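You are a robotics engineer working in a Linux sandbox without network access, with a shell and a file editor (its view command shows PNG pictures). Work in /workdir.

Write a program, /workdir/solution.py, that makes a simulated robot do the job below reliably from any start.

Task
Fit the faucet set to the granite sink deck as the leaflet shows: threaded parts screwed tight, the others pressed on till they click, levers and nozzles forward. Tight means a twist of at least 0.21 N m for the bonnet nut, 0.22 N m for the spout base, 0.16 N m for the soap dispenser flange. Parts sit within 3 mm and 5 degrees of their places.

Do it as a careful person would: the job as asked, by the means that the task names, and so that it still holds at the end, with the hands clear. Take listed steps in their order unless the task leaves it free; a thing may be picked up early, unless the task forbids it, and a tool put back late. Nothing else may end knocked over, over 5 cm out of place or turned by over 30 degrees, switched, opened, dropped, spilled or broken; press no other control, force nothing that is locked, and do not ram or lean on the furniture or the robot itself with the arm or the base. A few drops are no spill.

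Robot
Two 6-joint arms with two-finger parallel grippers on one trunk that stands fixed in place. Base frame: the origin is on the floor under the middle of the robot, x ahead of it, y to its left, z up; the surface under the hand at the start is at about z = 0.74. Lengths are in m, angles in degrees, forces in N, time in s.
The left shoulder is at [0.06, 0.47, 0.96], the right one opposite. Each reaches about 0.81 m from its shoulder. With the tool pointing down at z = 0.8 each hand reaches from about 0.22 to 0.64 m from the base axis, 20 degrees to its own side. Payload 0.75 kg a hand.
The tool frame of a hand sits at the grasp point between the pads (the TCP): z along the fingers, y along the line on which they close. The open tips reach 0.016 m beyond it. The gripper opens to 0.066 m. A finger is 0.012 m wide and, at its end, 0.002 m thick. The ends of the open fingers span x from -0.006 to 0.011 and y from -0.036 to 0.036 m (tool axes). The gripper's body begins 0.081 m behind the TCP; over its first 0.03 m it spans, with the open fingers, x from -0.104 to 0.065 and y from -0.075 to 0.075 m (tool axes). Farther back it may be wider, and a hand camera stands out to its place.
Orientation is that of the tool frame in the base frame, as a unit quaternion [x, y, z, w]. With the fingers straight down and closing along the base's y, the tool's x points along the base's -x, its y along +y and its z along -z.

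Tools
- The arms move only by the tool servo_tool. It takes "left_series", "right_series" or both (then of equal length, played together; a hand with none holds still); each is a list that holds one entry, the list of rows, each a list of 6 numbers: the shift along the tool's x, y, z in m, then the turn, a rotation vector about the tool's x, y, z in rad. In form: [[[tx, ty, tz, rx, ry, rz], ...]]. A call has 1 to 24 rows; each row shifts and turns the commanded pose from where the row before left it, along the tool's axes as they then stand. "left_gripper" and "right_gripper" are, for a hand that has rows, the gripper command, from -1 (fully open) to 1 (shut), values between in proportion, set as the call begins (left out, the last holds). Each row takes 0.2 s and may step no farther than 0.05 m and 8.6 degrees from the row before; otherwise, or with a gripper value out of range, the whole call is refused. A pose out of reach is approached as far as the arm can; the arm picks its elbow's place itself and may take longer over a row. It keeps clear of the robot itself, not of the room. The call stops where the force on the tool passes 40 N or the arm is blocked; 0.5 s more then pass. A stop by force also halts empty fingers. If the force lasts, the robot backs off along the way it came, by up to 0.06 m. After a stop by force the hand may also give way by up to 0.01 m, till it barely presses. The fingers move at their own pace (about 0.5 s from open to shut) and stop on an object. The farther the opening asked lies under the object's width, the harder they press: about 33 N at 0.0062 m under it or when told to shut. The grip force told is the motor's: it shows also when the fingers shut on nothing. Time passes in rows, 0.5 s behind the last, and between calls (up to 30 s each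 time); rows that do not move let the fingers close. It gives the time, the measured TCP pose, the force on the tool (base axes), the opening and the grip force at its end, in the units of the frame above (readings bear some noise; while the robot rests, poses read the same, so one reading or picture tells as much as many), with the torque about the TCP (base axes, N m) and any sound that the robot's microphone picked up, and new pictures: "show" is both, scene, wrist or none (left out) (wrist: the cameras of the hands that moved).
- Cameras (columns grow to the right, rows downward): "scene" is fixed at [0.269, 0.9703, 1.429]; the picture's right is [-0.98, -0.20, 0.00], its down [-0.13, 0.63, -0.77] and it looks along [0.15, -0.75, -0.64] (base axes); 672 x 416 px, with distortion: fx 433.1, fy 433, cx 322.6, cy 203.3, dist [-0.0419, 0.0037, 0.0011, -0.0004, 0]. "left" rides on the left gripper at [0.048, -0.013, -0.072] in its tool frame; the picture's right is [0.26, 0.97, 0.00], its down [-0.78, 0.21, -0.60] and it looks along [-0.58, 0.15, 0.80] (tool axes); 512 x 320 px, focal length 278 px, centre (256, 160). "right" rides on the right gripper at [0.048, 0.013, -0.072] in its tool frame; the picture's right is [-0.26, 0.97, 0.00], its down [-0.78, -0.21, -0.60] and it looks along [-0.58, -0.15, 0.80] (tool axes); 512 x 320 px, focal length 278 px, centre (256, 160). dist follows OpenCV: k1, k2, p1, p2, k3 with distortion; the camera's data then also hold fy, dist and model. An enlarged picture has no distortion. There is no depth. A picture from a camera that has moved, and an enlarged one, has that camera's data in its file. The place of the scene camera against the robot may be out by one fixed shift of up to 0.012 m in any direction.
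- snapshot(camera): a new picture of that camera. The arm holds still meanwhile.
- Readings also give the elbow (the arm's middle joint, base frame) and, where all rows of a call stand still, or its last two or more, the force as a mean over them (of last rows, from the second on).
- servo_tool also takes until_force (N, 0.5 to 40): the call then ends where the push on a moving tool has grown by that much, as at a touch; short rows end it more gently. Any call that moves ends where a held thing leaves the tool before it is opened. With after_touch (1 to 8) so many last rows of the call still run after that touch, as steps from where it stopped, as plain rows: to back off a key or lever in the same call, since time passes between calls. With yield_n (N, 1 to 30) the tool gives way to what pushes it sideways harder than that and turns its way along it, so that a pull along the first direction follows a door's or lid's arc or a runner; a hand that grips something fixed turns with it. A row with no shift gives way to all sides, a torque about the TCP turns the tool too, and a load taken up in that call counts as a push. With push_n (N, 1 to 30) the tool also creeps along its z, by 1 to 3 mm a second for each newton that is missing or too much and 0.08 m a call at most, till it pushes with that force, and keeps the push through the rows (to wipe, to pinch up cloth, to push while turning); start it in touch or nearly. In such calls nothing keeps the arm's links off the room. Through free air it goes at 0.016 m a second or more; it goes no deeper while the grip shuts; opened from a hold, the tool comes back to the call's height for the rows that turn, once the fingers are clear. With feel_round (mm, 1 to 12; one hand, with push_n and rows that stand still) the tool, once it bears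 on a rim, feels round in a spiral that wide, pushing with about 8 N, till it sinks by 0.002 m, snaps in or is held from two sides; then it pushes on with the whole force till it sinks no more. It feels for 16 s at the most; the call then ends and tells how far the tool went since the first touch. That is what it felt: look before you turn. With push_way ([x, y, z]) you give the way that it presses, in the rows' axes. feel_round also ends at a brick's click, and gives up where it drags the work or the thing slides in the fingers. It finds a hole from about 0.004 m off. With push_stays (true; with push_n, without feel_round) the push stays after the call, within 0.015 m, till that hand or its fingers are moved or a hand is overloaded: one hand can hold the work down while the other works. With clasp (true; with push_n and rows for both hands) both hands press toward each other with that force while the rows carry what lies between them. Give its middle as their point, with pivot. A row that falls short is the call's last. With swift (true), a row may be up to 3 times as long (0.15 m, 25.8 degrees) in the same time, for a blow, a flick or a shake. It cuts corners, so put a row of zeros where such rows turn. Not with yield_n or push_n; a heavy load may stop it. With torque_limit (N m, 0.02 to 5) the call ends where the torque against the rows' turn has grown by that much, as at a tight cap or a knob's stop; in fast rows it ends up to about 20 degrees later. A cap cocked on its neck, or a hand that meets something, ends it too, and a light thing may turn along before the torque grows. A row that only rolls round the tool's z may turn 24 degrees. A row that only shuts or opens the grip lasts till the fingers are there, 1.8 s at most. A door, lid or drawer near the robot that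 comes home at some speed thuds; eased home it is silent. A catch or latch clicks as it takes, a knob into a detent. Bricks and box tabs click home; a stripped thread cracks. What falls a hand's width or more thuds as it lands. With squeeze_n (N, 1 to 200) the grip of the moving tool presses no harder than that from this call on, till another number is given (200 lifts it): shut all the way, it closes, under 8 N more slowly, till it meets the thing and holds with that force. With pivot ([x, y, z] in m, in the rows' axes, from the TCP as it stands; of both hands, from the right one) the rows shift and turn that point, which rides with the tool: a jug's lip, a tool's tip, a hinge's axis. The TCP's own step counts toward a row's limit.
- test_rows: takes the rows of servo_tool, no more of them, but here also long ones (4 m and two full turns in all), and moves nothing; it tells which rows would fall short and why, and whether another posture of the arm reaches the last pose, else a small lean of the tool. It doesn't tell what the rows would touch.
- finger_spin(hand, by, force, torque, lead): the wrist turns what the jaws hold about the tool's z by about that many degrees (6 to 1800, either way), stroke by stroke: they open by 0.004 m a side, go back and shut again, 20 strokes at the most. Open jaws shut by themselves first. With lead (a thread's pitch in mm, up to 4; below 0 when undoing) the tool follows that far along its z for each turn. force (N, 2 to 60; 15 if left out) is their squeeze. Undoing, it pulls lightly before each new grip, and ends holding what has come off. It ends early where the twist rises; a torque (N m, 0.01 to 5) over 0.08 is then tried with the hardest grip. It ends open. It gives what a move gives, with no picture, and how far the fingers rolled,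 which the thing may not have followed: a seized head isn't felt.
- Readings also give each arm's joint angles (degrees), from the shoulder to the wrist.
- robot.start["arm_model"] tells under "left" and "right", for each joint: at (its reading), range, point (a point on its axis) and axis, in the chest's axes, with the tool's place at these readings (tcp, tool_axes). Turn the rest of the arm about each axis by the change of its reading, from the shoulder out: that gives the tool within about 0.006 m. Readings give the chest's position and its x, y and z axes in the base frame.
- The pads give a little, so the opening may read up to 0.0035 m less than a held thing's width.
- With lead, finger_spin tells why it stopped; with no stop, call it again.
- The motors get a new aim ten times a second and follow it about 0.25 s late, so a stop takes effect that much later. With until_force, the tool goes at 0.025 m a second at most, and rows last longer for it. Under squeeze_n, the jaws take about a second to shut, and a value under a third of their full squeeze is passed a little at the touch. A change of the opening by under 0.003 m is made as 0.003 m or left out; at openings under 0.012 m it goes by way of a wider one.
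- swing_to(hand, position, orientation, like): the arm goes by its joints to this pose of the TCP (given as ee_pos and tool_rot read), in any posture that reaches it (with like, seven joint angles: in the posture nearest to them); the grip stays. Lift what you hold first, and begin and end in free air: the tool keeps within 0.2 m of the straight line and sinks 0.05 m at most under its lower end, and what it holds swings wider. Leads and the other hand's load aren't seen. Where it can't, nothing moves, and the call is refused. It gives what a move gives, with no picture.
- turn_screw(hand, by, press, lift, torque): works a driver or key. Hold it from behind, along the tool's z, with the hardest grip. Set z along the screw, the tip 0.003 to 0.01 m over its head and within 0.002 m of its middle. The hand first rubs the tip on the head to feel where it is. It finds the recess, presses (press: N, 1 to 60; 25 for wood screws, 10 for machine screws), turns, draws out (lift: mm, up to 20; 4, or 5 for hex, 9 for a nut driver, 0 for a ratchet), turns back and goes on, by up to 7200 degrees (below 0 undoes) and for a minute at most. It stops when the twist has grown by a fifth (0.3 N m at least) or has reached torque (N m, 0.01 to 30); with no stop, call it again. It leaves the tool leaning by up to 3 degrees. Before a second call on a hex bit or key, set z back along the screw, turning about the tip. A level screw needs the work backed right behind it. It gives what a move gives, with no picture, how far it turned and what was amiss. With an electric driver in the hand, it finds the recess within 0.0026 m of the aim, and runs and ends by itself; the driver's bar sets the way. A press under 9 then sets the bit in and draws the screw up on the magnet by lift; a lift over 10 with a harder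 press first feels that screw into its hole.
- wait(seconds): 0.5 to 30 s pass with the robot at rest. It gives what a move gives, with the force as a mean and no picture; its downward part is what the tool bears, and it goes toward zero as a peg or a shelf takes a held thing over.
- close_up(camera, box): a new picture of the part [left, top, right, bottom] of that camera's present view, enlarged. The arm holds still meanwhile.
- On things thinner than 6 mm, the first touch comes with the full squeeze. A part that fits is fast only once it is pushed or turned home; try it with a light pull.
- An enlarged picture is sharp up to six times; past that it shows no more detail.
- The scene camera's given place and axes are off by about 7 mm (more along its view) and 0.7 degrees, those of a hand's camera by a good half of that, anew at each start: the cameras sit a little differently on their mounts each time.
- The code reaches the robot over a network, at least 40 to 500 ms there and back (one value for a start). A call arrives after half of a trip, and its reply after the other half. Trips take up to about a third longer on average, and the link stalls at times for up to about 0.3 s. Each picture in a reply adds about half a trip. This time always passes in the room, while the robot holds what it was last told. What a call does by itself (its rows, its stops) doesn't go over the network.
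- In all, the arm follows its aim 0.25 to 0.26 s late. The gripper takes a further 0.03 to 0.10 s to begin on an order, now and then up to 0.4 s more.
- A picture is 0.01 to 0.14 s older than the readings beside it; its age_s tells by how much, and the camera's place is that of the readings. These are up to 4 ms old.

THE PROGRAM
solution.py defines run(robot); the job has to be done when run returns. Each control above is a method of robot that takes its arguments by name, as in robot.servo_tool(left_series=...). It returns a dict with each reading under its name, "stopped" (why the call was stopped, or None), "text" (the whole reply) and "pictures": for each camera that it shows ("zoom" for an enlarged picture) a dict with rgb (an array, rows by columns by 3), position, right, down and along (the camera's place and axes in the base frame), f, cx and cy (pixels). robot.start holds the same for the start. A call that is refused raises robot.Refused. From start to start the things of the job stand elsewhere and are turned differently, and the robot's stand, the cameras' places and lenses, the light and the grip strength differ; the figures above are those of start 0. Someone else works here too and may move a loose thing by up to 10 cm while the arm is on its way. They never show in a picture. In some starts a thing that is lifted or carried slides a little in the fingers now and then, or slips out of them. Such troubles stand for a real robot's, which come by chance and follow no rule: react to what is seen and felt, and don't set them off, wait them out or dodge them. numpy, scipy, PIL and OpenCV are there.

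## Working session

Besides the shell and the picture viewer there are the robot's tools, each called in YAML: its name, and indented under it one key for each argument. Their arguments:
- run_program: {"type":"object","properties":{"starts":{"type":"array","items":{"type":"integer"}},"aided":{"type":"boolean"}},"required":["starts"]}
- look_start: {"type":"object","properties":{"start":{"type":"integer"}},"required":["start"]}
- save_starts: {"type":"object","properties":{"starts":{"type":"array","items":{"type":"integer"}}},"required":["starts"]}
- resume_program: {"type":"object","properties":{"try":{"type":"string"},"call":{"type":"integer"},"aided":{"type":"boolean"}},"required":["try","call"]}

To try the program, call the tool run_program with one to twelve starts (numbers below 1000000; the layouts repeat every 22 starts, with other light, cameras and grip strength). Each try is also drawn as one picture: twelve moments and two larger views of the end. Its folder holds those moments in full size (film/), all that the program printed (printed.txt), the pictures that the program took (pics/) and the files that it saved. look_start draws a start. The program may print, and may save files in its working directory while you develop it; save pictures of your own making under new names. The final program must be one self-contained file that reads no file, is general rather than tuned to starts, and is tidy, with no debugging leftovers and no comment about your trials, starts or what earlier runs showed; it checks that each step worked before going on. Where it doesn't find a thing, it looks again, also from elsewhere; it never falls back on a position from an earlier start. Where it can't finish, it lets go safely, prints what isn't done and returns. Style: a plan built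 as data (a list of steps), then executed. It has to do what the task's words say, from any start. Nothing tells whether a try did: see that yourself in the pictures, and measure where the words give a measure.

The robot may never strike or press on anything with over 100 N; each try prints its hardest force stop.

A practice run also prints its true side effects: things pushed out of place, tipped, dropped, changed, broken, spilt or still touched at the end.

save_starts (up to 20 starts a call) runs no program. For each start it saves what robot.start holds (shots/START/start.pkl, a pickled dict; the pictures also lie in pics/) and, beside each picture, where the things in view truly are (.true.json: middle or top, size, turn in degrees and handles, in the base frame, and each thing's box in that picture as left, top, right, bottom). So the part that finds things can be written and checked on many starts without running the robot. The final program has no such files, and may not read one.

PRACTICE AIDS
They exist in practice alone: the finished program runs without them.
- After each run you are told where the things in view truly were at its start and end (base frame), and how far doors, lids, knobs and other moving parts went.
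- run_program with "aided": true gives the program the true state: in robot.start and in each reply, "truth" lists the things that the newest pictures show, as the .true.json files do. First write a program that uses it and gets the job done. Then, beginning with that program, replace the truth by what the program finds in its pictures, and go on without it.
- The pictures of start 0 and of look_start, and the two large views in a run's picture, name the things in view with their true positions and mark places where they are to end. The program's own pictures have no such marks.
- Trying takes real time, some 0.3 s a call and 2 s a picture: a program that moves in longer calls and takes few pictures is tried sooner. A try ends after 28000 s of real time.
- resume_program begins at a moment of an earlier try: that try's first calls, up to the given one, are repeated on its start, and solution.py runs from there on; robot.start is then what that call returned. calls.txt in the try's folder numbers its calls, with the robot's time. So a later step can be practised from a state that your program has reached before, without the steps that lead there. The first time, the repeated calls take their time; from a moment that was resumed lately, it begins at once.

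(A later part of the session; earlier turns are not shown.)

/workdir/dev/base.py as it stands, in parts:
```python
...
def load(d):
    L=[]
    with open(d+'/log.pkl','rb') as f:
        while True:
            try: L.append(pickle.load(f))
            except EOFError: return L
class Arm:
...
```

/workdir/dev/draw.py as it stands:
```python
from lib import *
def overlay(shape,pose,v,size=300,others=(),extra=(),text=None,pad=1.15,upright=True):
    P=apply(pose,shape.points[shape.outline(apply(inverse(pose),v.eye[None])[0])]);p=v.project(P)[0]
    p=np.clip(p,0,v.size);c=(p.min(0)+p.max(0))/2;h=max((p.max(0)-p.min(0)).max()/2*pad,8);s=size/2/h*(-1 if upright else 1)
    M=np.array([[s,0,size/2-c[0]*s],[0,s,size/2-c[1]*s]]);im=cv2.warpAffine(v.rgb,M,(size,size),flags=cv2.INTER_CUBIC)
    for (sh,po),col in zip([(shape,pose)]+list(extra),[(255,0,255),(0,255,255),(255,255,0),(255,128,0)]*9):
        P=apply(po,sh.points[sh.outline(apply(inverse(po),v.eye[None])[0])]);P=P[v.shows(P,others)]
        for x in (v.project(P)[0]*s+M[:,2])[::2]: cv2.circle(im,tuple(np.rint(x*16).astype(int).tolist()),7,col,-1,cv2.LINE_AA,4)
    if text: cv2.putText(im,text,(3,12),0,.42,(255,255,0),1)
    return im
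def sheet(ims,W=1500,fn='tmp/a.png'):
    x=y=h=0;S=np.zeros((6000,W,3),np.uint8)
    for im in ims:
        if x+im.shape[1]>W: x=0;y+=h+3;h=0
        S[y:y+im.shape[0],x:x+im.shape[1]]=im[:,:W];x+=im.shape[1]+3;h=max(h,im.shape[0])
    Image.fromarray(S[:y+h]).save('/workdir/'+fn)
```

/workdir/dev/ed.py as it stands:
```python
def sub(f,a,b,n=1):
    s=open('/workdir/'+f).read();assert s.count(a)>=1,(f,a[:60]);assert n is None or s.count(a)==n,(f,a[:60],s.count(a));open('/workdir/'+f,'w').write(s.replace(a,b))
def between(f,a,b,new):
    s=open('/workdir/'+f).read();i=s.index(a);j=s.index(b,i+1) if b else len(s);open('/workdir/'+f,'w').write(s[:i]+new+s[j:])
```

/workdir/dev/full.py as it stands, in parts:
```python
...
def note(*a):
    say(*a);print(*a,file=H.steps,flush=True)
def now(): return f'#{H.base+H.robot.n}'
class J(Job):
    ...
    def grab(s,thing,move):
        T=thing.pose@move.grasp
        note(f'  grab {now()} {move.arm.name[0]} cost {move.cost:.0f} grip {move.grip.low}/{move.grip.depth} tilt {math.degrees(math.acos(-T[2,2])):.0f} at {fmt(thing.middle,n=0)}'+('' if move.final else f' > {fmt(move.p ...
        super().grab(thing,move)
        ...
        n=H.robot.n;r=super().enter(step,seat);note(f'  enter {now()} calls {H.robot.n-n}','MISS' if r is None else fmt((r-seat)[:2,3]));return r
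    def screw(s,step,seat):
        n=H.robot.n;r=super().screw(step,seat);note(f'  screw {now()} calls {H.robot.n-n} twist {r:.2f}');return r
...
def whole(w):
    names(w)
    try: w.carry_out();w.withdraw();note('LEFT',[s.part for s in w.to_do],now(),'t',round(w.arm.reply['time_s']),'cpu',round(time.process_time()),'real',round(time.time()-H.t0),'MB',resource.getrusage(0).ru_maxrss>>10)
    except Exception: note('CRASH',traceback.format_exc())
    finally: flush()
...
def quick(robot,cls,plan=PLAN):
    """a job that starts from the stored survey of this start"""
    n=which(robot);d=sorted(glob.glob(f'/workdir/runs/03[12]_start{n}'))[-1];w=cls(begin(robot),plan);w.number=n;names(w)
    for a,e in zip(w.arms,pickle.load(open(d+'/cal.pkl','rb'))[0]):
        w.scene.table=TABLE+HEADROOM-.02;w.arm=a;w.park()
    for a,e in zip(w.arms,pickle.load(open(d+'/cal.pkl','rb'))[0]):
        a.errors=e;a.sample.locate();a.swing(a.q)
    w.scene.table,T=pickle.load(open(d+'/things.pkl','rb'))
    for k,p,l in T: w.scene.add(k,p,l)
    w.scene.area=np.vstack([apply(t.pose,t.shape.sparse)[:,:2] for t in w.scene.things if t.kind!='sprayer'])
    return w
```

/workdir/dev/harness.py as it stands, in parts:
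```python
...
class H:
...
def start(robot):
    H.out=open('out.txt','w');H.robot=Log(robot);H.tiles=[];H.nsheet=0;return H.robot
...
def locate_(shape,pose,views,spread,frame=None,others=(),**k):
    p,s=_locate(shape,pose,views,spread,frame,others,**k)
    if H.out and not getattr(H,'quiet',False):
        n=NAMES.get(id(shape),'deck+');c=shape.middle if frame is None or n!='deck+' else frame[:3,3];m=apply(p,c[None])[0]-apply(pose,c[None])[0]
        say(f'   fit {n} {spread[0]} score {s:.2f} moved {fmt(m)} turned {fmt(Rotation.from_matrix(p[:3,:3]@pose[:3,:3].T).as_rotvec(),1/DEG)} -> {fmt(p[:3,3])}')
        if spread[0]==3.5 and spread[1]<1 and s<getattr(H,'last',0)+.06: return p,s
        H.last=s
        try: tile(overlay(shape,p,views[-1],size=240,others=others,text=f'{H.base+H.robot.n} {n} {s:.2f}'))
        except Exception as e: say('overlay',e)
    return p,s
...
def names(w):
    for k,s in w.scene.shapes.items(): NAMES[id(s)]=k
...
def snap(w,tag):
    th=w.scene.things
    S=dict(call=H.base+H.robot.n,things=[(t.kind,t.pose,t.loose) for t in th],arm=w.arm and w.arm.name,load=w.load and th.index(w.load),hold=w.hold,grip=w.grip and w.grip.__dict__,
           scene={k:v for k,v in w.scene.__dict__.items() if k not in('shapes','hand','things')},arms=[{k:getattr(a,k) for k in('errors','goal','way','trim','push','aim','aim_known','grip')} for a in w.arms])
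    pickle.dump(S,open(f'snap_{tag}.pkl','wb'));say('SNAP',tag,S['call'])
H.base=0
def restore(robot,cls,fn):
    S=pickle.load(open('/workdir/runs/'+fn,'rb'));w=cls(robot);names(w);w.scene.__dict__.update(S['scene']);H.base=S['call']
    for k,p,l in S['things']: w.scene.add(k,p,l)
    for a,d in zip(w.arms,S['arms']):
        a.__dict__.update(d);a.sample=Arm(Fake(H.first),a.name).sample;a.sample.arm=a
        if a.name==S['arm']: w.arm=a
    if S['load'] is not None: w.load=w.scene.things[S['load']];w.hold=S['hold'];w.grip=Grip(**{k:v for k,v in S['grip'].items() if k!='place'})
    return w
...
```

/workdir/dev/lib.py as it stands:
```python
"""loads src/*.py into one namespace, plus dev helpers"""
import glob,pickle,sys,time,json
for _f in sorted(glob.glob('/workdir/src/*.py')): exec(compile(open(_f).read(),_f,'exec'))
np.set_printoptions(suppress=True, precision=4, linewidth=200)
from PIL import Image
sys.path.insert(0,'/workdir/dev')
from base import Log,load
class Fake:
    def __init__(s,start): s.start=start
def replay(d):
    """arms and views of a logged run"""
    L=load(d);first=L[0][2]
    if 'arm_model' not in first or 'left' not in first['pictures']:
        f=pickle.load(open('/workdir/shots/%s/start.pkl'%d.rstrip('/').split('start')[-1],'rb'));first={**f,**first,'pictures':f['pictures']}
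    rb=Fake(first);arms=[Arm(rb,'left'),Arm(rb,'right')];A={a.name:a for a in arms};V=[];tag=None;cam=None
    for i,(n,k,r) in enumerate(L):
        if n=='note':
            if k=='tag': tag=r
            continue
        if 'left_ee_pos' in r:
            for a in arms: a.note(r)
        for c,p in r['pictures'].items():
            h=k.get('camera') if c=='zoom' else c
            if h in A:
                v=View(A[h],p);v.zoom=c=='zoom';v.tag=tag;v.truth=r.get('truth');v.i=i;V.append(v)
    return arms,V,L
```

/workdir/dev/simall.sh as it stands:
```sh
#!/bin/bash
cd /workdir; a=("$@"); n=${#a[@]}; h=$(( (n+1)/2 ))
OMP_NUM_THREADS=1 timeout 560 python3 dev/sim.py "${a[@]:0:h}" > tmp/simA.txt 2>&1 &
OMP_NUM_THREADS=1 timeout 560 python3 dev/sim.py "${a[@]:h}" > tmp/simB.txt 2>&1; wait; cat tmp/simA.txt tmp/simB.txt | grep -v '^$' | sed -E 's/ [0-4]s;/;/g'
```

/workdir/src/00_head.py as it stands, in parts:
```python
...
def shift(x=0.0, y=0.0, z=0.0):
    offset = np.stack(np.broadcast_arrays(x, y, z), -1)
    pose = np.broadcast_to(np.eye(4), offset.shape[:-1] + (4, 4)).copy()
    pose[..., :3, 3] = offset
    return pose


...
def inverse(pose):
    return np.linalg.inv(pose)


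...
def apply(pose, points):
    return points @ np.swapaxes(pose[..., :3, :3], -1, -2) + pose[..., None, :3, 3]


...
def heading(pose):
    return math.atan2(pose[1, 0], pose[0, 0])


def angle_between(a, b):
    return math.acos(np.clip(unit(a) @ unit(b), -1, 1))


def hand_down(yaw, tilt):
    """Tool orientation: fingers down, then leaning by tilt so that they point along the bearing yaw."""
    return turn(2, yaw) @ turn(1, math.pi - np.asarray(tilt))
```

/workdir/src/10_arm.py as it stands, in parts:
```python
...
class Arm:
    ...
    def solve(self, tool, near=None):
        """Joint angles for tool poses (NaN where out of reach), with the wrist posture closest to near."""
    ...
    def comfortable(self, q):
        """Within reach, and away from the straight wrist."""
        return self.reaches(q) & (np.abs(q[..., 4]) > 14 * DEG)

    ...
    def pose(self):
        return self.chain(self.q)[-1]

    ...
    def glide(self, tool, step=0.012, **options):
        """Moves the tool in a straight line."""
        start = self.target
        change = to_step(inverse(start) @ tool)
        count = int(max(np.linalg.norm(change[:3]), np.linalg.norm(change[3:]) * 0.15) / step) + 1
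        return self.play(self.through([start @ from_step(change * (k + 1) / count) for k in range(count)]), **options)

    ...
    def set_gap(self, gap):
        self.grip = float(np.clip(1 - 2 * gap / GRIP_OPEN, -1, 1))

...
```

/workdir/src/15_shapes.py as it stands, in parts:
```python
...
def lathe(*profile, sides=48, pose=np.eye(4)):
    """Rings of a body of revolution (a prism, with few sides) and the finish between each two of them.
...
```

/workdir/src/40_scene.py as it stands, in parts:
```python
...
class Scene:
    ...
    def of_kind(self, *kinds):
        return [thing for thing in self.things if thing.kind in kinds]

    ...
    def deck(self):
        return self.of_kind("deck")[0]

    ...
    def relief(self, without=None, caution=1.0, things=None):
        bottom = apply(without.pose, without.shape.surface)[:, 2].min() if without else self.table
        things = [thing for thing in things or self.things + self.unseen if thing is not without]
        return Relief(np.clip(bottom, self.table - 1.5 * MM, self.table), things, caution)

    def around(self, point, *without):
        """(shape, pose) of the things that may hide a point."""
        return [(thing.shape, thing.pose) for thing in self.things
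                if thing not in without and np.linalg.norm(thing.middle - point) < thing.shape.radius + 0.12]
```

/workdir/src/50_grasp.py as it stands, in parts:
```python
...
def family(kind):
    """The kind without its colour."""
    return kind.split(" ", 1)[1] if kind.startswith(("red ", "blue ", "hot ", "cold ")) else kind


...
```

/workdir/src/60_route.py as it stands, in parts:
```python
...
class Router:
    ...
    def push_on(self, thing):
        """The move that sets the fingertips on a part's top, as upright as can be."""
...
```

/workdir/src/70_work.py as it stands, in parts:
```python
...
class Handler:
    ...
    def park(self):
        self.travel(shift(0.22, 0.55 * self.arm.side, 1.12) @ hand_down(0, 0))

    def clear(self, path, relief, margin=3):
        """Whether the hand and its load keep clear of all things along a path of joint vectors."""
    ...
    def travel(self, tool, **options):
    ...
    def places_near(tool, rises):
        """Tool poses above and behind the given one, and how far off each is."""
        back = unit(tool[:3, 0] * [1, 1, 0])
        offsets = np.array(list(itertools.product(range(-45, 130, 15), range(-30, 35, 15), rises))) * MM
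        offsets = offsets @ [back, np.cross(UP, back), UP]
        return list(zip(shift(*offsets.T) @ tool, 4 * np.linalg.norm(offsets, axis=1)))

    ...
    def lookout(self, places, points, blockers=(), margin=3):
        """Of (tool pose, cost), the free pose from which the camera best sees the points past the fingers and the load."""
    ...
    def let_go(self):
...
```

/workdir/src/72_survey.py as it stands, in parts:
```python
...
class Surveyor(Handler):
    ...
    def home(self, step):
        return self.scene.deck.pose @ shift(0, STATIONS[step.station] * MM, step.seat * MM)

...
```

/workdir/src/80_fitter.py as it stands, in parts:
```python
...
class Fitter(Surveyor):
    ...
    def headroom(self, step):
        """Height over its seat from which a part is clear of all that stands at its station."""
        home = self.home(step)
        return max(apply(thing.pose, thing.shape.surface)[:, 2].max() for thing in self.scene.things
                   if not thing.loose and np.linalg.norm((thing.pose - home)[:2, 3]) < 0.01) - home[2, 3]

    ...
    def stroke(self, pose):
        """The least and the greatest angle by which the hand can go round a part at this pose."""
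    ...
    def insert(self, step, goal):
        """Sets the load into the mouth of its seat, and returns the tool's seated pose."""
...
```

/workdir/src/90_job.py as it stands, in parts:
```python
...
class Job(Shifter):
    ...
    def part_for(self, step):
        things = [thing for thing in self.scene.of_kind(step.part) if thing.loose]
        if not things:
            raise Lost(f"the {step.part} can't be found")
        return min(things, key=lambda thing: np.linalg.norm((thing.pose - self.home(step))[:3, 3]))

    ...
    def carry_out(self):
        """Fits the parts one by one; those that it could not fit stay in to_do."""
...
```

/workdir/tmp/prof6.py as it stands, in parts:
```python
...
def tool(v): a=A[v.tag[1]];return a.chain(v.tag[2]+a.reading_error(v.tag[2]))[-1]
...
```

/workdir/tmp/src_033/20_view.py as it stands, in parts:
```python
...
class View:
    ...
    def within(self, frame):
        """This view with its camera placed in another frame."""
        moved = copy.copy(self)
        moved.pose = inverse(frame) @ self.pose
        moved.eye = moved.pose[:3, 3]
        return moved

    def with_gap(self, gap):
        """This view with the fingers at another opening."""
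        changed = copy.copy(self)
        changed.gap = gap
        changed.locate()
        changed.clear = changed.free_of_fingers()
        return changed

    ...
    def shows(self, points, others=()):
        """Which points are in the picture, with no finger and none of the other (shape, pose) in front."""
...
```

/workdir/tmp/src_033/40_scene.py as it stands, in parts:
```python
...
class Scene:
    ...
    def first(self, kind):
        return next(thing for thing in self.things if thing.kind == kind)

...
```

```bash
cd /workdir; for f in tmp/q1.py tmp/q3.py tmp/q4.py tmp/q5.py tmp/s5.py tmp/s4.py; do echo "## $f"; cat $f; done; ls runs runs/032_start1
```

```text
## tmp/q1.py
import sys;sys.path.insert(0,'dev')
import sim
from sim import *
def world(d,upto):
    n=int(d.split('start')[-1])%22
    class W: load=None
    sim.W=W
    W=Sim(Rb(pickle.load(open(f'/workdir/shots/{n if n<20 else 0}/start.pkl','rb'))),PLAN);W.failed=False;sim.W=W
    table,T=pickle.load(open(f'runs/{d}/things.pkl','rb'));W.scene.table=table
    for k,p,l in T: W.scene.add(k,p,l)
    W.scene.area=np.vstack([apply(t.pose,t.shape.sparse)[:,:2] for t in W.scene.things if t.kind!='sprayer'])
    for W.arm in W.arms: W.park()
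    for s in PLAN[:upto]:
        t=part(W,s);t.pose=W.home(s);t.loose=False
    return W
def part(W,s): return min([t for t in W.scene.things if t.loose and t.kind==s.part],key=lambda t:np.linalg.norm((t.pose-W.home(s))[:3,3]))
if __name__=='__main__':
  for d,i in (('031_start0',11),('031_start2',12),('031_start9',10),('031_start11',10),('031_start13',4)):
    W=world(d,i);s=PLAN[i];t=part(W,s);g=W.router.grasps(t);rel=W.scene.relief(t)
    print(d,s.part,fmt(t.pose[:3,3]),fmt(W.home(s)[:3,3]),'take',[round(g.rate(a,t.pose,rel).min(),1) for a in W.arms],'fit',[round(g.rate(a,W.home(s),rel,any_spin=True).min(),1) for a in W.arms],'spots',fmt(W.router.spots(rel,.02)))
    for a in W.arms: print(fmt(np.minimum(g.rate(a,t.pose,rel).min((0,1)),99),1),'\n',fmt(np.minimum(g.rate(a,W.home(s),rel,any_spin=True).min((0,1)),99),1))
## tmp/q3.py
from q1 import *
def why(W,t,top=8,pose=None):
    g=W.router.grasps(t);hand=W.scene.hand;pose=t.pose if pose is None else pose
    rels={o:Relief(W.scene.table,[o],0) for o in W.scene.things if o is not t and np.linalg.norm(o.middle-pose[:3,3])<.35+o.shape.radius}
    for a in W.arms:
        tools=pose@g.poses;c=g.costs+posture_costs(a,tools);c[-tools[...,2,2]<math.cos(g.grips[0].steepest*DEG)]=np.inf;out=[]
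        for i in np.argwhere(np.isfinite(c)):
            i=tuple(i);P=apply(tools[i],hand.points(g.grips[i[0]].gap));hit={}
            for o,r in rels.items():
                d=r.maps[(hand.margins,*r.cells(P))]-P[:,2]
                if d.max()>0: k=d.argmax();hit[o.kind]=(int((d>0).sum()),fmt(hand.points(g.grips[i[0]].gap)[k]))
            low=(P[:,2].min()-W.scene.table)*1e3
            out.append((sum(v[0] for v in hit.values())+max(-3-low,0)*3,i[0],round(SPINS[i[1]]/DEG),round(PITCHES[i[2]]/DEG),round(c[i],1),fmt(tools[i][:3,2],1,2),round(low),hit))
        print(a.name,len(out))
        for o in sorted(out,key=lambda x:x[0])[:top]: print('  ',*o)
if __name__=='__main__':
    W=world(sys.argv[1],int(sys.argv[2]));s=PLAN[int(sys.argv[2])];t=part(W,s);a=W.arms[0];print(t.kind,fmt(t.pose[:3,3]),"deck",fmt(W.scene.first("deck").pose[:3,3]),"leaflet",fmt(W.scene.first("leaflet").pose[:3,3]),"goal",fmt(W.home(s)[:3,3]));why(W,t,3);print("at goal");why(W,t,2,W.home(s))
## tmp/q4.py
from q1 import *
import os
D=sorted([d.split('/')[-2] for d in glob.glob('runs/03[12]_*/things.pkl')],key=lambda d:int(d.split('start')[1]))
if __name__=='__main__':
  for d in D:
    W=world(d,0);sc=W.scene;deck=sc.first('deck').pose;row=[]
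    for t in sc.things:
        if t.kind in GRIPS or family(t.kind) in GRIPS:
            g=W.router.grasps(t);c=[min(g.rate(a,t.pose,sc.relief(t,k)).min() for a in W.arms) for k in (1,)]
            if c[0]>5:
                c+=[min(g.rate(a,t.pose,sc.relief(t,k)).min() for a in W.arms) for k in (.33,0)]
                row.append(f'{t.kind} {fmt(t.middle[:2])} rel{fmt((t.middle-deck[:3,3])[:2])} reach {min(np.linalg.norm((t.middle-a.shoulder)[:2]) for a in W.arms)*1e3:.0f} {fmt(c,1)}')
    print(d[4:],len(sc.things),fmt(deck[:2,3]),'leaf',fmt(sc.first('leaflet').pose[0,3]-deck[0,3]),'; '.join(row),flush=True)
## tmp/q5.py
from q4 import *
def plan_view(sc,text='',k=.42,extra=()):
    im=np.full((int(680*k),int(1320*k),3),40,np.uint8);px=lambda P:np.c_[(0.72-P[:,1])*1e3*k,(0.9-P[:,0])*1e3*k]
    for t in sorted(sc.things,key=lambda t:t.middle[2]):
        P=apply(t.pose,t.shape.surface);P=P[np.argsort(P[:,2])];P=P[P[:,0]<.9];p=px(P).astype(int);ok=(p>=0).all(1)&(p<im.shape[1::-1]).all(1)
        col=cv2.applyColorMap(np.clip((P[:,2]-sc.table)*1e3*2.5+40,0,255).astype(np.uint8)[:,None],cv2.COLORMAP_TURBO)[:,0,::-1]
        im[p[ok,1],p[ok,0]]=col[ok]
        if t.kind=='deck':
            f=P[:,2]<sc.table+.01;im[p[f,1],p[f,0]]=255
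    for t in sc.things:
        if t.loose and family(t.kind) in GRIPS and family(t.kind) not in SLOTS: cv2.putText(im,t.kind.split()[-1][:4],tuple((px(t.middle[None])[0]+[-10,-9]).astype(int).tolist()),0,.3,(255,255,255),1)
    for s in(1,-1): cv2.circle(im,tuple(px(np.array([[.06,.47*s]]))[0].astype(int).tolist()),int(650*k),(110,110,110),1)
    for P in extra:
        p=px(P).astype(int);ok=(p>=0).all(1)&(p<im.shape[1::-1]).all(1);im[p[ok,1],p[ok,0]]=(255,0,255)
    cv2.putText(im,text,(3,12),0,.45,(255,255,0),1);return im
if __name__=='__main__':
    from draw import sheet
    sheet([plan_view(world(d,0).scene,d,.37) for d in D if int(d.split('start')[1]) in (2,4,5,6,8,12,13,18,9)],W=1480)
## tmp/s5.py
import sys;sys.path.insert(0,'dev')
from lib import *
from draw import overlay,sheet
d=sys.argv[1]
arms,V,L=replay('runs/'+d);err,pts,tr=pickle.load(open(f'runs/{d}/cal.pkl','rb'))
w=Job(Fake(L[0][2]) if 0 else type('R',(),dict(start=arms[0].robot.start,Refused=KeyError))(),PLAN)
for a,b,e in zip(arms,w.arms,err): a.errors=e;b.errors=e
V=[v for v in V[2:] if not v.zoom]
for v in V: v.locate()
del L
table,T=pickle.load(open(f'runs/{d}/things.pkl','rb'));w.scene.table=table
import lib
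log=[];_c=lib.confirm
def c(shape,pose,*a,**k):
    r=_c(shape,pose,*a,**k);log.append(([n for n,s in w.scene.shapes.items() if s is shape],r));return r
lib.confirm=c
print(len(V),w.find_all(V,PLAN,pts))
for kind in sys.argv[2:]:
    print(kind,[(round(m,2),(p[:2,3]*1e3).round().tolist(),round(angle_between(p[:3,2],UP)/DEG)) for m,p in sorted([r for k,r in log if k==[kind]],key=lambda r:-r[0])[:5]])
ims=[]
for t in w.scene.things:
    if t.loose and family(t.kind) in GRIPS and family(t.kind) not in SLOTS:
        o=w.scene.around(t.middle,t);b=best_views(V,apply(t.pose,t.shape.points),o,1);ims.append(overlay(t.shape,t.pose,b[0],size=180,others=o,text=t.kind,pad=1.5))
sheet(ims,W=1300)
## tmp/s4.py
from q4 import *
from scipy.optimize import linear_sum_assignment
NM={'gasket':'gasket','cartridge':'cartridge','spout base':'spout base','nut':'nut','escutcheon':'escutcheon','lever':'lever','button':'button','cap':' cap','cover':'cover','flange':'flange','holder':'holder','pump':'soap pump','pump head':'head','sprayer':'side sprayer','spout':'gooseneck'}
for d in D:
    W=world(d,0);T=pickle.load(open(f'runs/{d}/cal.pkl','rb'))[2]
    n=int(d.split('start')[1])
    if not T or len(T)<20:
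        T={t['name']+str(t['centre']):t for f in glob.glob(f'shots/{n}/pics/*.true.json') for t in (lambda j:j if isinstance(j,list) else j['things'])(json.load(open(f)))}.values()
    row=[]
    for t in W.scene.things:
        k=NM.get(family(t.kind))
        if not k: continue
        P=apply(t.pose,t.shape.sparse);c=[x for x in T if k in x['name'] and (t.kind==family(t.kind) or t.kind.split()[0] in x['name'])]
        if not c: row.append(f'{t.kind}?');continue
        x=min(c,key=lambda x:np.linalg.norm(t.middle-x['centre']));e=np.linalg.norm((t.middle-x['centre'])[:2]);tilt=angle_between(t.pose[:3,2],UP)/DEG
        if e>.014 or abs(P[:,2].max()-W.scene.table-(x['foot_top_z'][1]-.74))>.004: row.append(f'{t.kind} e{e*1e3:.0f} lean {tilt:.0f} true {x["centre"]} tilt {x["tilt"]}')
    print(n,len(T),row)
runs:
002_start1
003_start0
004_start0
005_start1
006_start1
006_start2
007_start1
007_start2
007_start3
008_start2
009_start2
010_start1
011_start1
012_start1
013_start1
014_start1
015_start1
016_start1
017_start1
018_start1
019_start1
020_start1
021_start1
022_start1
023_start1
024_start1
025_start1
026_start1
027_start1
028_start1
029_start1
030_start1
031_start0
031_start11
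031_start13
031_start17
031_start2
031_start5
031_start6
031_start9
032_start1
032_start10
032_start12
032_start14
032_start15
032_start16
032_start18
032_start19
032_start3
032_start4
032_start7
032_start8
033_start1
033_start10
033_start14
033_start16
033_start3
033_start7
034_start6

runs/032_start1:
cal.pkl
calls.txt
errors.pkl
film
film.png
log.pkl
out.txt
pics
printed.txt
sheet00.jpg
solution.py
things.pkl
```

```bash
cd /workdir; cat > dev/sim.py <<'EOF'
"""offline kinematic robot for checking routes: python3 dev/sim.py START..."""
import sys;sys.path.insert(0,'/workdir/dev')
import lib,traceback
from lib import *
def fmt(x,k=1000,n=0): return '['+' '.join(f'{v*k:.{n}f}' for v in np.ravel(x))+']'
class Rb:
    class Refused(Exception): pass
    def __init__(s,start): s.start=start
N=dict(calls=0,rows=0,pics=0)
class G: W=None
def play(self,path,rest=2,show='none',**o):
    self.reply=None
    if not len(path): return
    self.goal=path[-1]
    assert not np.isnan(path).any()
    self.read=self.goal;N['calls']+=1;N['rows']+=len(path)+rest;N['pics']+=show!='none';self.cut_short=False;self.aim_known=True
    bad=~((np.array(path)>self.limits[:,0]-5*DEG)&(np.array(path)<self.limits[:,1]+[5*DEG,1.5*DEG,5*DEG,5*DEG,5*DEG,5*DEG])).all()
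    if bad: print('   LIMITS',np.degrees(path[-1]))
Arm.play=play
Arm.swing=lambda s,q:play(s,[q])
Arm.view=lambda s:None
def fingers(s,gap,**o):
    s.set_gap(gap);s.gap=gap if gap>0.001 and gap!=.05 else G.W.pending
Arm.fingers=fingers
_sg=Arm.set_gap
def sg(s,g):
    _sg(s,g)
    if not G.W.load and g>0 and g!=.05: s.gap=g
Arm.set_gap=sg
class Sim(Job):
    log=[]
    def survey(s,steps):
        if s.failed: raise SystemExit
    def free_hand(s): s.failed=True
    def sight(s,t,v): pass
    def measure_hold(s): pass
    def follow_deck(s,*a): return np.eye(4)
    def look_at(s,thing,tool=None):
        super().look_at(thing,tool);v=s.arm.sample.with_gap(GRIP_OPEN);P=apply(thing.pose,thing.shape.sparse)
        vis=v.within(v.tool@inverse(s.arm.target)).shows(P,s.scene.around(thing.middle,thing)).mean()
        if vis<.6: s.log.append(f'(look{vis:.1f})')
    def grab(s,thing,move):
        s.pending=move.grip.width*MM;s.log.append(('' if thing.kind==s.step.part else f'[{thing.kind}]')+f'{move.arm.name[0]}{move.cost:.0f}'+('' if move.final else '>'));super().grab(thing,move)
    def drag(s,side,pose):
        d=s.scene.deck.pose;r=super().drag(side,pose);s.log.append(f'(DRAG {side} {fmt((pose-d)[:2,3])} {heading(inverse(s.deck_place)@pose)/DEG:.0f} {r})');return r
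    def line_up(self,step,goal):
        arm, mouth = self.arm, shift(z=self.headroom(step)) @ goal
        rim = apply(mouth, lathe((14, -8), (14, 0), (7, 0), sides=12)[0].reshape(-1, 3))
        t=self.lookout(self.places_near(mouth @ inverse(self.hold), (20, 35, 50, 65)), rim, margin=1);self.travel(t)
        v=arm.sample.with_gap(arm.gap);vis=v.within(v.tool@inverse(t)).shows(rim,[(self.load.shape,t@self.hold)]).mean()
        if vis<.5: self.log.append(f'(vis{vis:.1f})')
        # straight glide to the mouth must be free
        rel=self.scene.relief(self.load,.33);top=shift(z=.018)@mouth@inverse(self.hold)
        if not self.clear(np.linspace(arm.goal,arm.solve(top,arm.goal),8),rel,1): self.log.append('(GLIDE)')
        if step.ring: return goal
        for h in np.linspace(self.headroom(step)+.018,step.release*MM,12):
            T=shift(z=h)@goal@inverse(self.hold);arm.glide(T)
            if not arm.comfortable(arm.goal): self.log.append('(UNCOMF)');break
        return goal
    def enter(s,step,seat): return seat
    def hook(s,step,goal):
        seat=goal@inverse(s.hold);s.hold=inverse(seat)@s.home(step);return seat
    def fasten(s,step,seat):
        s.arm.glide(shift(z=step.release*MM)@seat)
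        if step.twist:
            lo,hi=s.stroke(shift(z=2*MM)@seat@s.hold)
            if hi-lo<100*DEG: s.log.append(f'(str{(hi-lo)/DEG:.0f})')
        th=s.load;s.let_go();th.pose=shift(z=-step.release*MM)@th.pose
        if family(step.part) in TOPS:
            try:
                m=s.router.push_on(th);a=math.degrees(math.acos(-m.grasp[2,2]))
                if a>25: s.log.append(f'(top{a:.0f})')
            except Failed: s.log.append('(NOTOP)')
        return True
    def check(s,step,thing):
        s.look_at(thing,s.arm.target)
        return 0,heading(inverse(s.home(step))@thing.pose) if family(step.part) in KEYED else 0
    def fit(s,step):
        s.log=[];t=time.time();s.step=step
        try: super().fit(step)
        except Exception as e:
            s.log.append('<'+' '.join(f.name for f in traceback.extract_tb(e.__traceback__)[1:])+'>')
            if not isinstance(e,Failed): traceback.print_exc()
            if SKIP:
                s.log.append(f'!!!! {e}');s.load=None;th=s.part_for(step);th.pose,th.loose=s.home(step),False
                s.arm.goal=s.arm.read=s.arm.solve(shift(0.22, 0.55 * s.arm.side, 1.12) @ hand_down(0, 0))
            else: raise
        finally:
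            if len(s.log)>1 or time.time()-t>8 or int(s.log[0][1:])>9: print(f'{step.part}: {" ".join(s.log)} {time.time()-t:.0f}s',end='; ',flush=True)
SKIP=True
lib.print=lambda *a:None if 'fitted' in a[0] else print('\n  !!',*a)
def load_scene(W,d):
    W.scene.table,T=pickle.load(open(f'/workdir/runs/{d}/things.pkl','rb'))
    for k,p,l in T: W.scene.add(k,p,l)
    if not W.scene.of_kind('rails'): W.scene.add('rails',W.scene.of_kind('tray')[0].pose,True)
    W.scene.area=np.vstack([apply(t.pose,t.shape.sparse)[:,:2] for t in W.scene.things if t.kind!='sprayer'])
def world(d,upto=0):
    if isinstance(d,int): d=D[d]
    n=int(d.split('start')[-1])%22
    W=G.W=Sim(Rb(pickle.load(open(f'/workdir/shots/{n if n<20 else 0}/start.pkl','rb'))),PLAN);W.failed=False
    load_scene(W,d)
    for W.arm in W.arms: W.park()
    for s in PLAN[:upto]:
        t=W.part_for(s);t.pose=W.home(s);t.loose=False
    W.to_do=W.to_do[upto:]
    return W
D=sorted([d.split('/')[-2] for d in glob.glob('/workdir/runs/03[12]_*/things.pkl')],key=lambda d:int(d.split('start')[1]))
if __name__=='__main__':
  for d in sys.argv[1:]:
    d,_,u=d.partition(':');W=world(int(d) if d.isdigit() else d,int(u or 0))
    print('\n==',d,end=' ');t=time.time()
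    try: W.carry_out()
    except SystemExit: pass
    print(N['calls'],'calls',round(time.time()-t),'s');N.update(calls=0,rows=0,pics=0)
EOF
cat > tmp/q1.py <<'EOF'
import sys;sys.path.insert(0,'dev')
import sim
from sim import *
def part(W,s): return W.part_for(s)
EOF
sed -i 's/W.scene.first("deck")/W.scene.deck/; s/W.scene.first("leaflet")/W.scene.of_kind("leaflet")[0]/; s/world(sys.argv\[1\]/world(int(sys.argv[1])/' tmp/q3.py
sed -i "s/sc.first('deck')/sc.deck/; s/sc.first('leaflet')/sc.of_kind('leaflet')[0]/; s/sc.first(\"leaflet\")/sc.of_kind(\"leaflet\")[0]/; /^D=/d" tmp/q4.py
time dev/simall.sh 1 0
```

```text
== 1 gasket: r8> l4; blue cartridge: r4> l1; red cartridge: r4> l1; spout base: r4> l1; nut: l3 (str70); escutcheon: r4> l1; cold lever: l2 (top35); blue button: r5> l2 (top35); red button: r4> l1; flange: r2 (str85); holder: r3 (top40); pump: r13> r4 (vis0.4) 13s; pump head: l5> r1 (top30) 6s; sprayer: l15> r11 <fit finish straighten next_turn cheapest> !!!! there is no way to turn the sprayer 34s; spout: l11 (vis0.0) 8s; 565 calls 105 s
== 0 blue cartridge: r4> l1; nut: l2 (str75); hot lever: l2 (top35); blue button: r4> l1; red button: l3 (top35); cap: l6> r3 (top40) 6s; cover: r3 (top40); holder: r5> l0; pump: r7> l4 24s; sprayer: l10 l0 29s; spout: l4 (GLIDE) 9s; 510 calls 107 s
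real	1m50.727s
user	3m32.910s
sys	0m2.630s
```

```bash
cd /workdir; python3 - <<'EOF'
import sys;sys.path.insert(0,'dev')
from ed import *
sub('dev/full.py',"    for k,p,l in T: w.scene.add(k,p,l)\n","    for k,p,l in T: w.scene.add(k,p,l)\n    if not w.scene.of_kind('rails'): w.scene.add('rails',w.scene.of_kind('tray')[0].pose,True)\n")
sub('dev/full.py',"    def screw(s,step,seat):","""    def hook(s,step,goal):
        try: return super().hook(step,goal)
        finally: note(f'  hook {now()} lean {angle_between((s.arm.pose@s.hold)[:3,2],UP)/DEG:.0f} at',fmt((s.arm.pose@s.hold-s.home(step))[:3,3]))
    def face(s,goal):
        r=super().face(goal)
        if abs(heading(r))>0: note(f'  face {now()} {heading(r)/DEG:.1f}')
        return r
    def drag(s,side,pose):
        d=s.scene.deck.pose;r=super().drag(side,pose);note(f'  DRAG {now()} {side} {fmt((pose-d)[:2,3])} {heading(inverse(d)@pose)/DEG:.1f} {r}');return r
    def screw(s,step,seat):""")
sub('dev/full.py',"{move.grip.low}/{move.grip.depth}","{thing.kind} {move.grip.low}/{move.grip.depth}")
sub('dev/harness.py',"if k not in('shapes','hand','things')}","if k not in('shapes','hand','things','unseen')},deck=(getattr(w,'deck_place',None),getattr(w,'returns_left',6))")
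sub('dev/harness.py',"    for a,d in zip(w.arms,S['arms']):","    if not w.scene.of_kind('rails'): w.scene.add('rails',w.scene.of_kind('tray')[0].pose,True)\n    w.deck_place,w.returns_left=S.get('deck',(None,6))\n    for a,d in zip(w.arms,S['arms']):")
sub('dev/harness.py',"def restore(robot,cls,fn):\n    S=pickle.load(open('/workdir/runs/'+fn,'rb'));w=cls(robot);","def restore(robot,cls,fn,plan=PLAN):\n    S=pickle.load(open('/workdir/runs/'+fn,'rb'));w=cls(robot,plan);")
sub('dev/harness.py',"        if spread[0]==3.5 and spread[1]<1 and s<getattr(H,'last',0)+.06: return p,s\n        H.last=s\n","        if (spread[0]==3.5 and spread[1]<1 or spread[0]==1) and s<getattr(H,'last',0)+.06: return p,s\n        H.last=s\n")
EOF
cat dev/base.py | head -60; cat > solution.py <<'EOF'
import sys; sys.path.insert(0,'/workdir/dev')
from full import *
def run(robot):
    w=quick(robot,J,PLAN[:1])
    w.survey=lambda steps,first=[1],s=w.survey: first.pop() if first else s(steps)
    import lib; lib.ATTEMPTS=2
    whole(w)
EOF
cat runs/033_start3/solution.py | head; cat runs/034_start6/solution.py | head -20
```

```text
import numpy as np, pickle, math
from scipy.spatial.transform import Rotation as Rot
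np.set_printoptions(suppress=True, precision=4, linewidth=200)
DOWN=Rot.from_quat([0,1,0,0]).as_matrix()
def rz(d): return Rot.from_euler('z',d,degrees=True).as_matrix()
def ry(d): return Rot.from_euler('y',d,degrees=True).as_matrix()
def rx(d): return Rot.from_euler('x',d,degrees=True).as_matrix()
def ori(yaw=0,pitch=0,roll=0): return rz(yaw)@ry(-pitch)@rx(roll)@DOWN
class Log:
    """wraps robot and logs all replies"""
    def __init__(s,robot):
        s.r=robot; s.start=robot.start; s.Refused=robot.Refused; s.f=open('log.pkl','wb'); s.n=0
        pickle.dump(('start',{},robot.start),s.f); s.f.flush()
    def __getattr__(s,name):
        def call(**k):
            r=getattr(s.r,name)(**k); s.n+=1
            pickle.dump((name,k,r),s.f); s.f.flush()
            return r
        return call
    def note(s,tag,data):
        pickle.dump(('note',tag,data),s.f); s.f.flush()
def load(d):
    L=[]
    with open(d+'/log.pkl','rb') as f:
        while True:
            try: L.append(pickle.load(f))
            except EOFError: return L
class Arm:
    def __init__(s,robot,h):
        s.robot=robot;s.h=h;s.take(robot.start);s.cp=s.p.copy();s.cR=s.R.copy()
    def take(s,r):
        h=s.h; s.last=r
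        s.p=np.array(r[h+'_ee_pos']);s.R=Rot.from_quat(r[h+'_tool_rot']).as_matrix();s.q=np.array(r[h+'_joint angles']);s.F=np.array(r[h+'_wrist_force']);s.gap=r[h+'_finger_gap']
        return r
    def swing(s,p,R,**k):
        r=s.take(s.robot.swing_to(hand=s.h,position=[float(x) for x in p],orientation=[float(x) for x in Rot.from_matrix(R).as_quat()],**k)); s.cp=np.array(p,float);s.cR=R.copy(); return r
    def go(s,p,R=None,step=0.04,rest=1,**k):
        p=np.array(p,float); R=s.cR if R is None else R
        w=Rot.from_matrix(s.cR.T@R).as_rotvec()
        n=int(max(1,math.ceil(np.linalg.norm(p-s.cp)/step),math.ceil(np.degrees(np.linalg.norm(w))/8)))
        rows=[];Rc=s.cR.copy();d=(p-s.cp)/n
        for i in range(n):
            rows.append([*map(float,Rc.T@d),*map(float,w/n)]);Rc=Rc@Rot.from_rotvec(w/n).as_matrix()
        rows+=[[0.]*6]*rest
        for i in range(0,len(rows),24):
            r=s.take(s.robot.servo_tool(**{s.h+'_series':[rows[i:i+24]]},**k))
            if r['stopped']: print('STOP',r['stopped'])
        s.cp=p;s.cR=R.copy(); return r
import sys; sys.path.insert(0,'/workdir/dev')
from full import *
def run(robot):
    whole(J(begin(robot),PLAN))
import sys; sys.path.insert(0,'/workdir/dev')
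from full import *
GRIPS['air gap body']=[Grip(12,32,30)];GRIPS['soap stud']=[Grip(4,15,20)];RESTS['air gap body']=RESTS['soap stud']=[]
def pull(w,goal):
    arm=w.arm;way=arm.push_way=unit((goal-arm.target)[:3,3]*[1,1,0])
    for _ in range(40):
        left=(goal-arm.pose)[:3,3]@way
        if left<2*MM or arm.cut_short: break
        lag=(arm.target-arm.pose)[:3,3]@way
        arm.push=float(np.clip(arm.push+.6*(lag-2*MM)/arm.give,0,30))
        arm.glide(shift(*(-max(left-.008,0)*way))@goal,step=.004)
    arm.push=0;arm.glide(shift(*((arm.pose-arm.target)[:3,3]@way*way))@arm.target);arm.push_way=-UP
def run(robot):
    w=quick(robot,J)
    try:
        rng=np.random.default_rng(1);out=[]
        for a in w.arms:
            k=0
            while k<230:
                T=shift(rng.uniform(.22,.42),a.side*rng.uniform(-.05,.7),rng.uniform(.75,.84))
```

```bash
cd /workdir; python3 - <<'EOF'
import sys;sys.path.insert(0,'dev')
from ed import *
sub('dev/full.py',"    def survey(s,steps):\n","    stored=False\n    def survey(s,steps):\n        if s.stored: s.stored=False;return\n")
sub('dev/full.py',"w.number=n;names(w)","w.number=n;w.stored=True;names(w)")
EOF
cat > solution.py <<'EOF'
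import sys; sys.path.insert(0,'/workdir/dev')
from full import *
import lib
def run(robot):
    lib.ATTEMPTS=1
    w=quick(robot,J,PLAN[:1])
    whole(w)
EOF
(OMP_NUM_THREADS=1 nohup python3 dev/sim.py 2 3 4 5 6 7 8 9 10 11 12 13 14 15 16 17 19 > tmp/simC.txt 2>&1 &)
```

```text
(no output)
```

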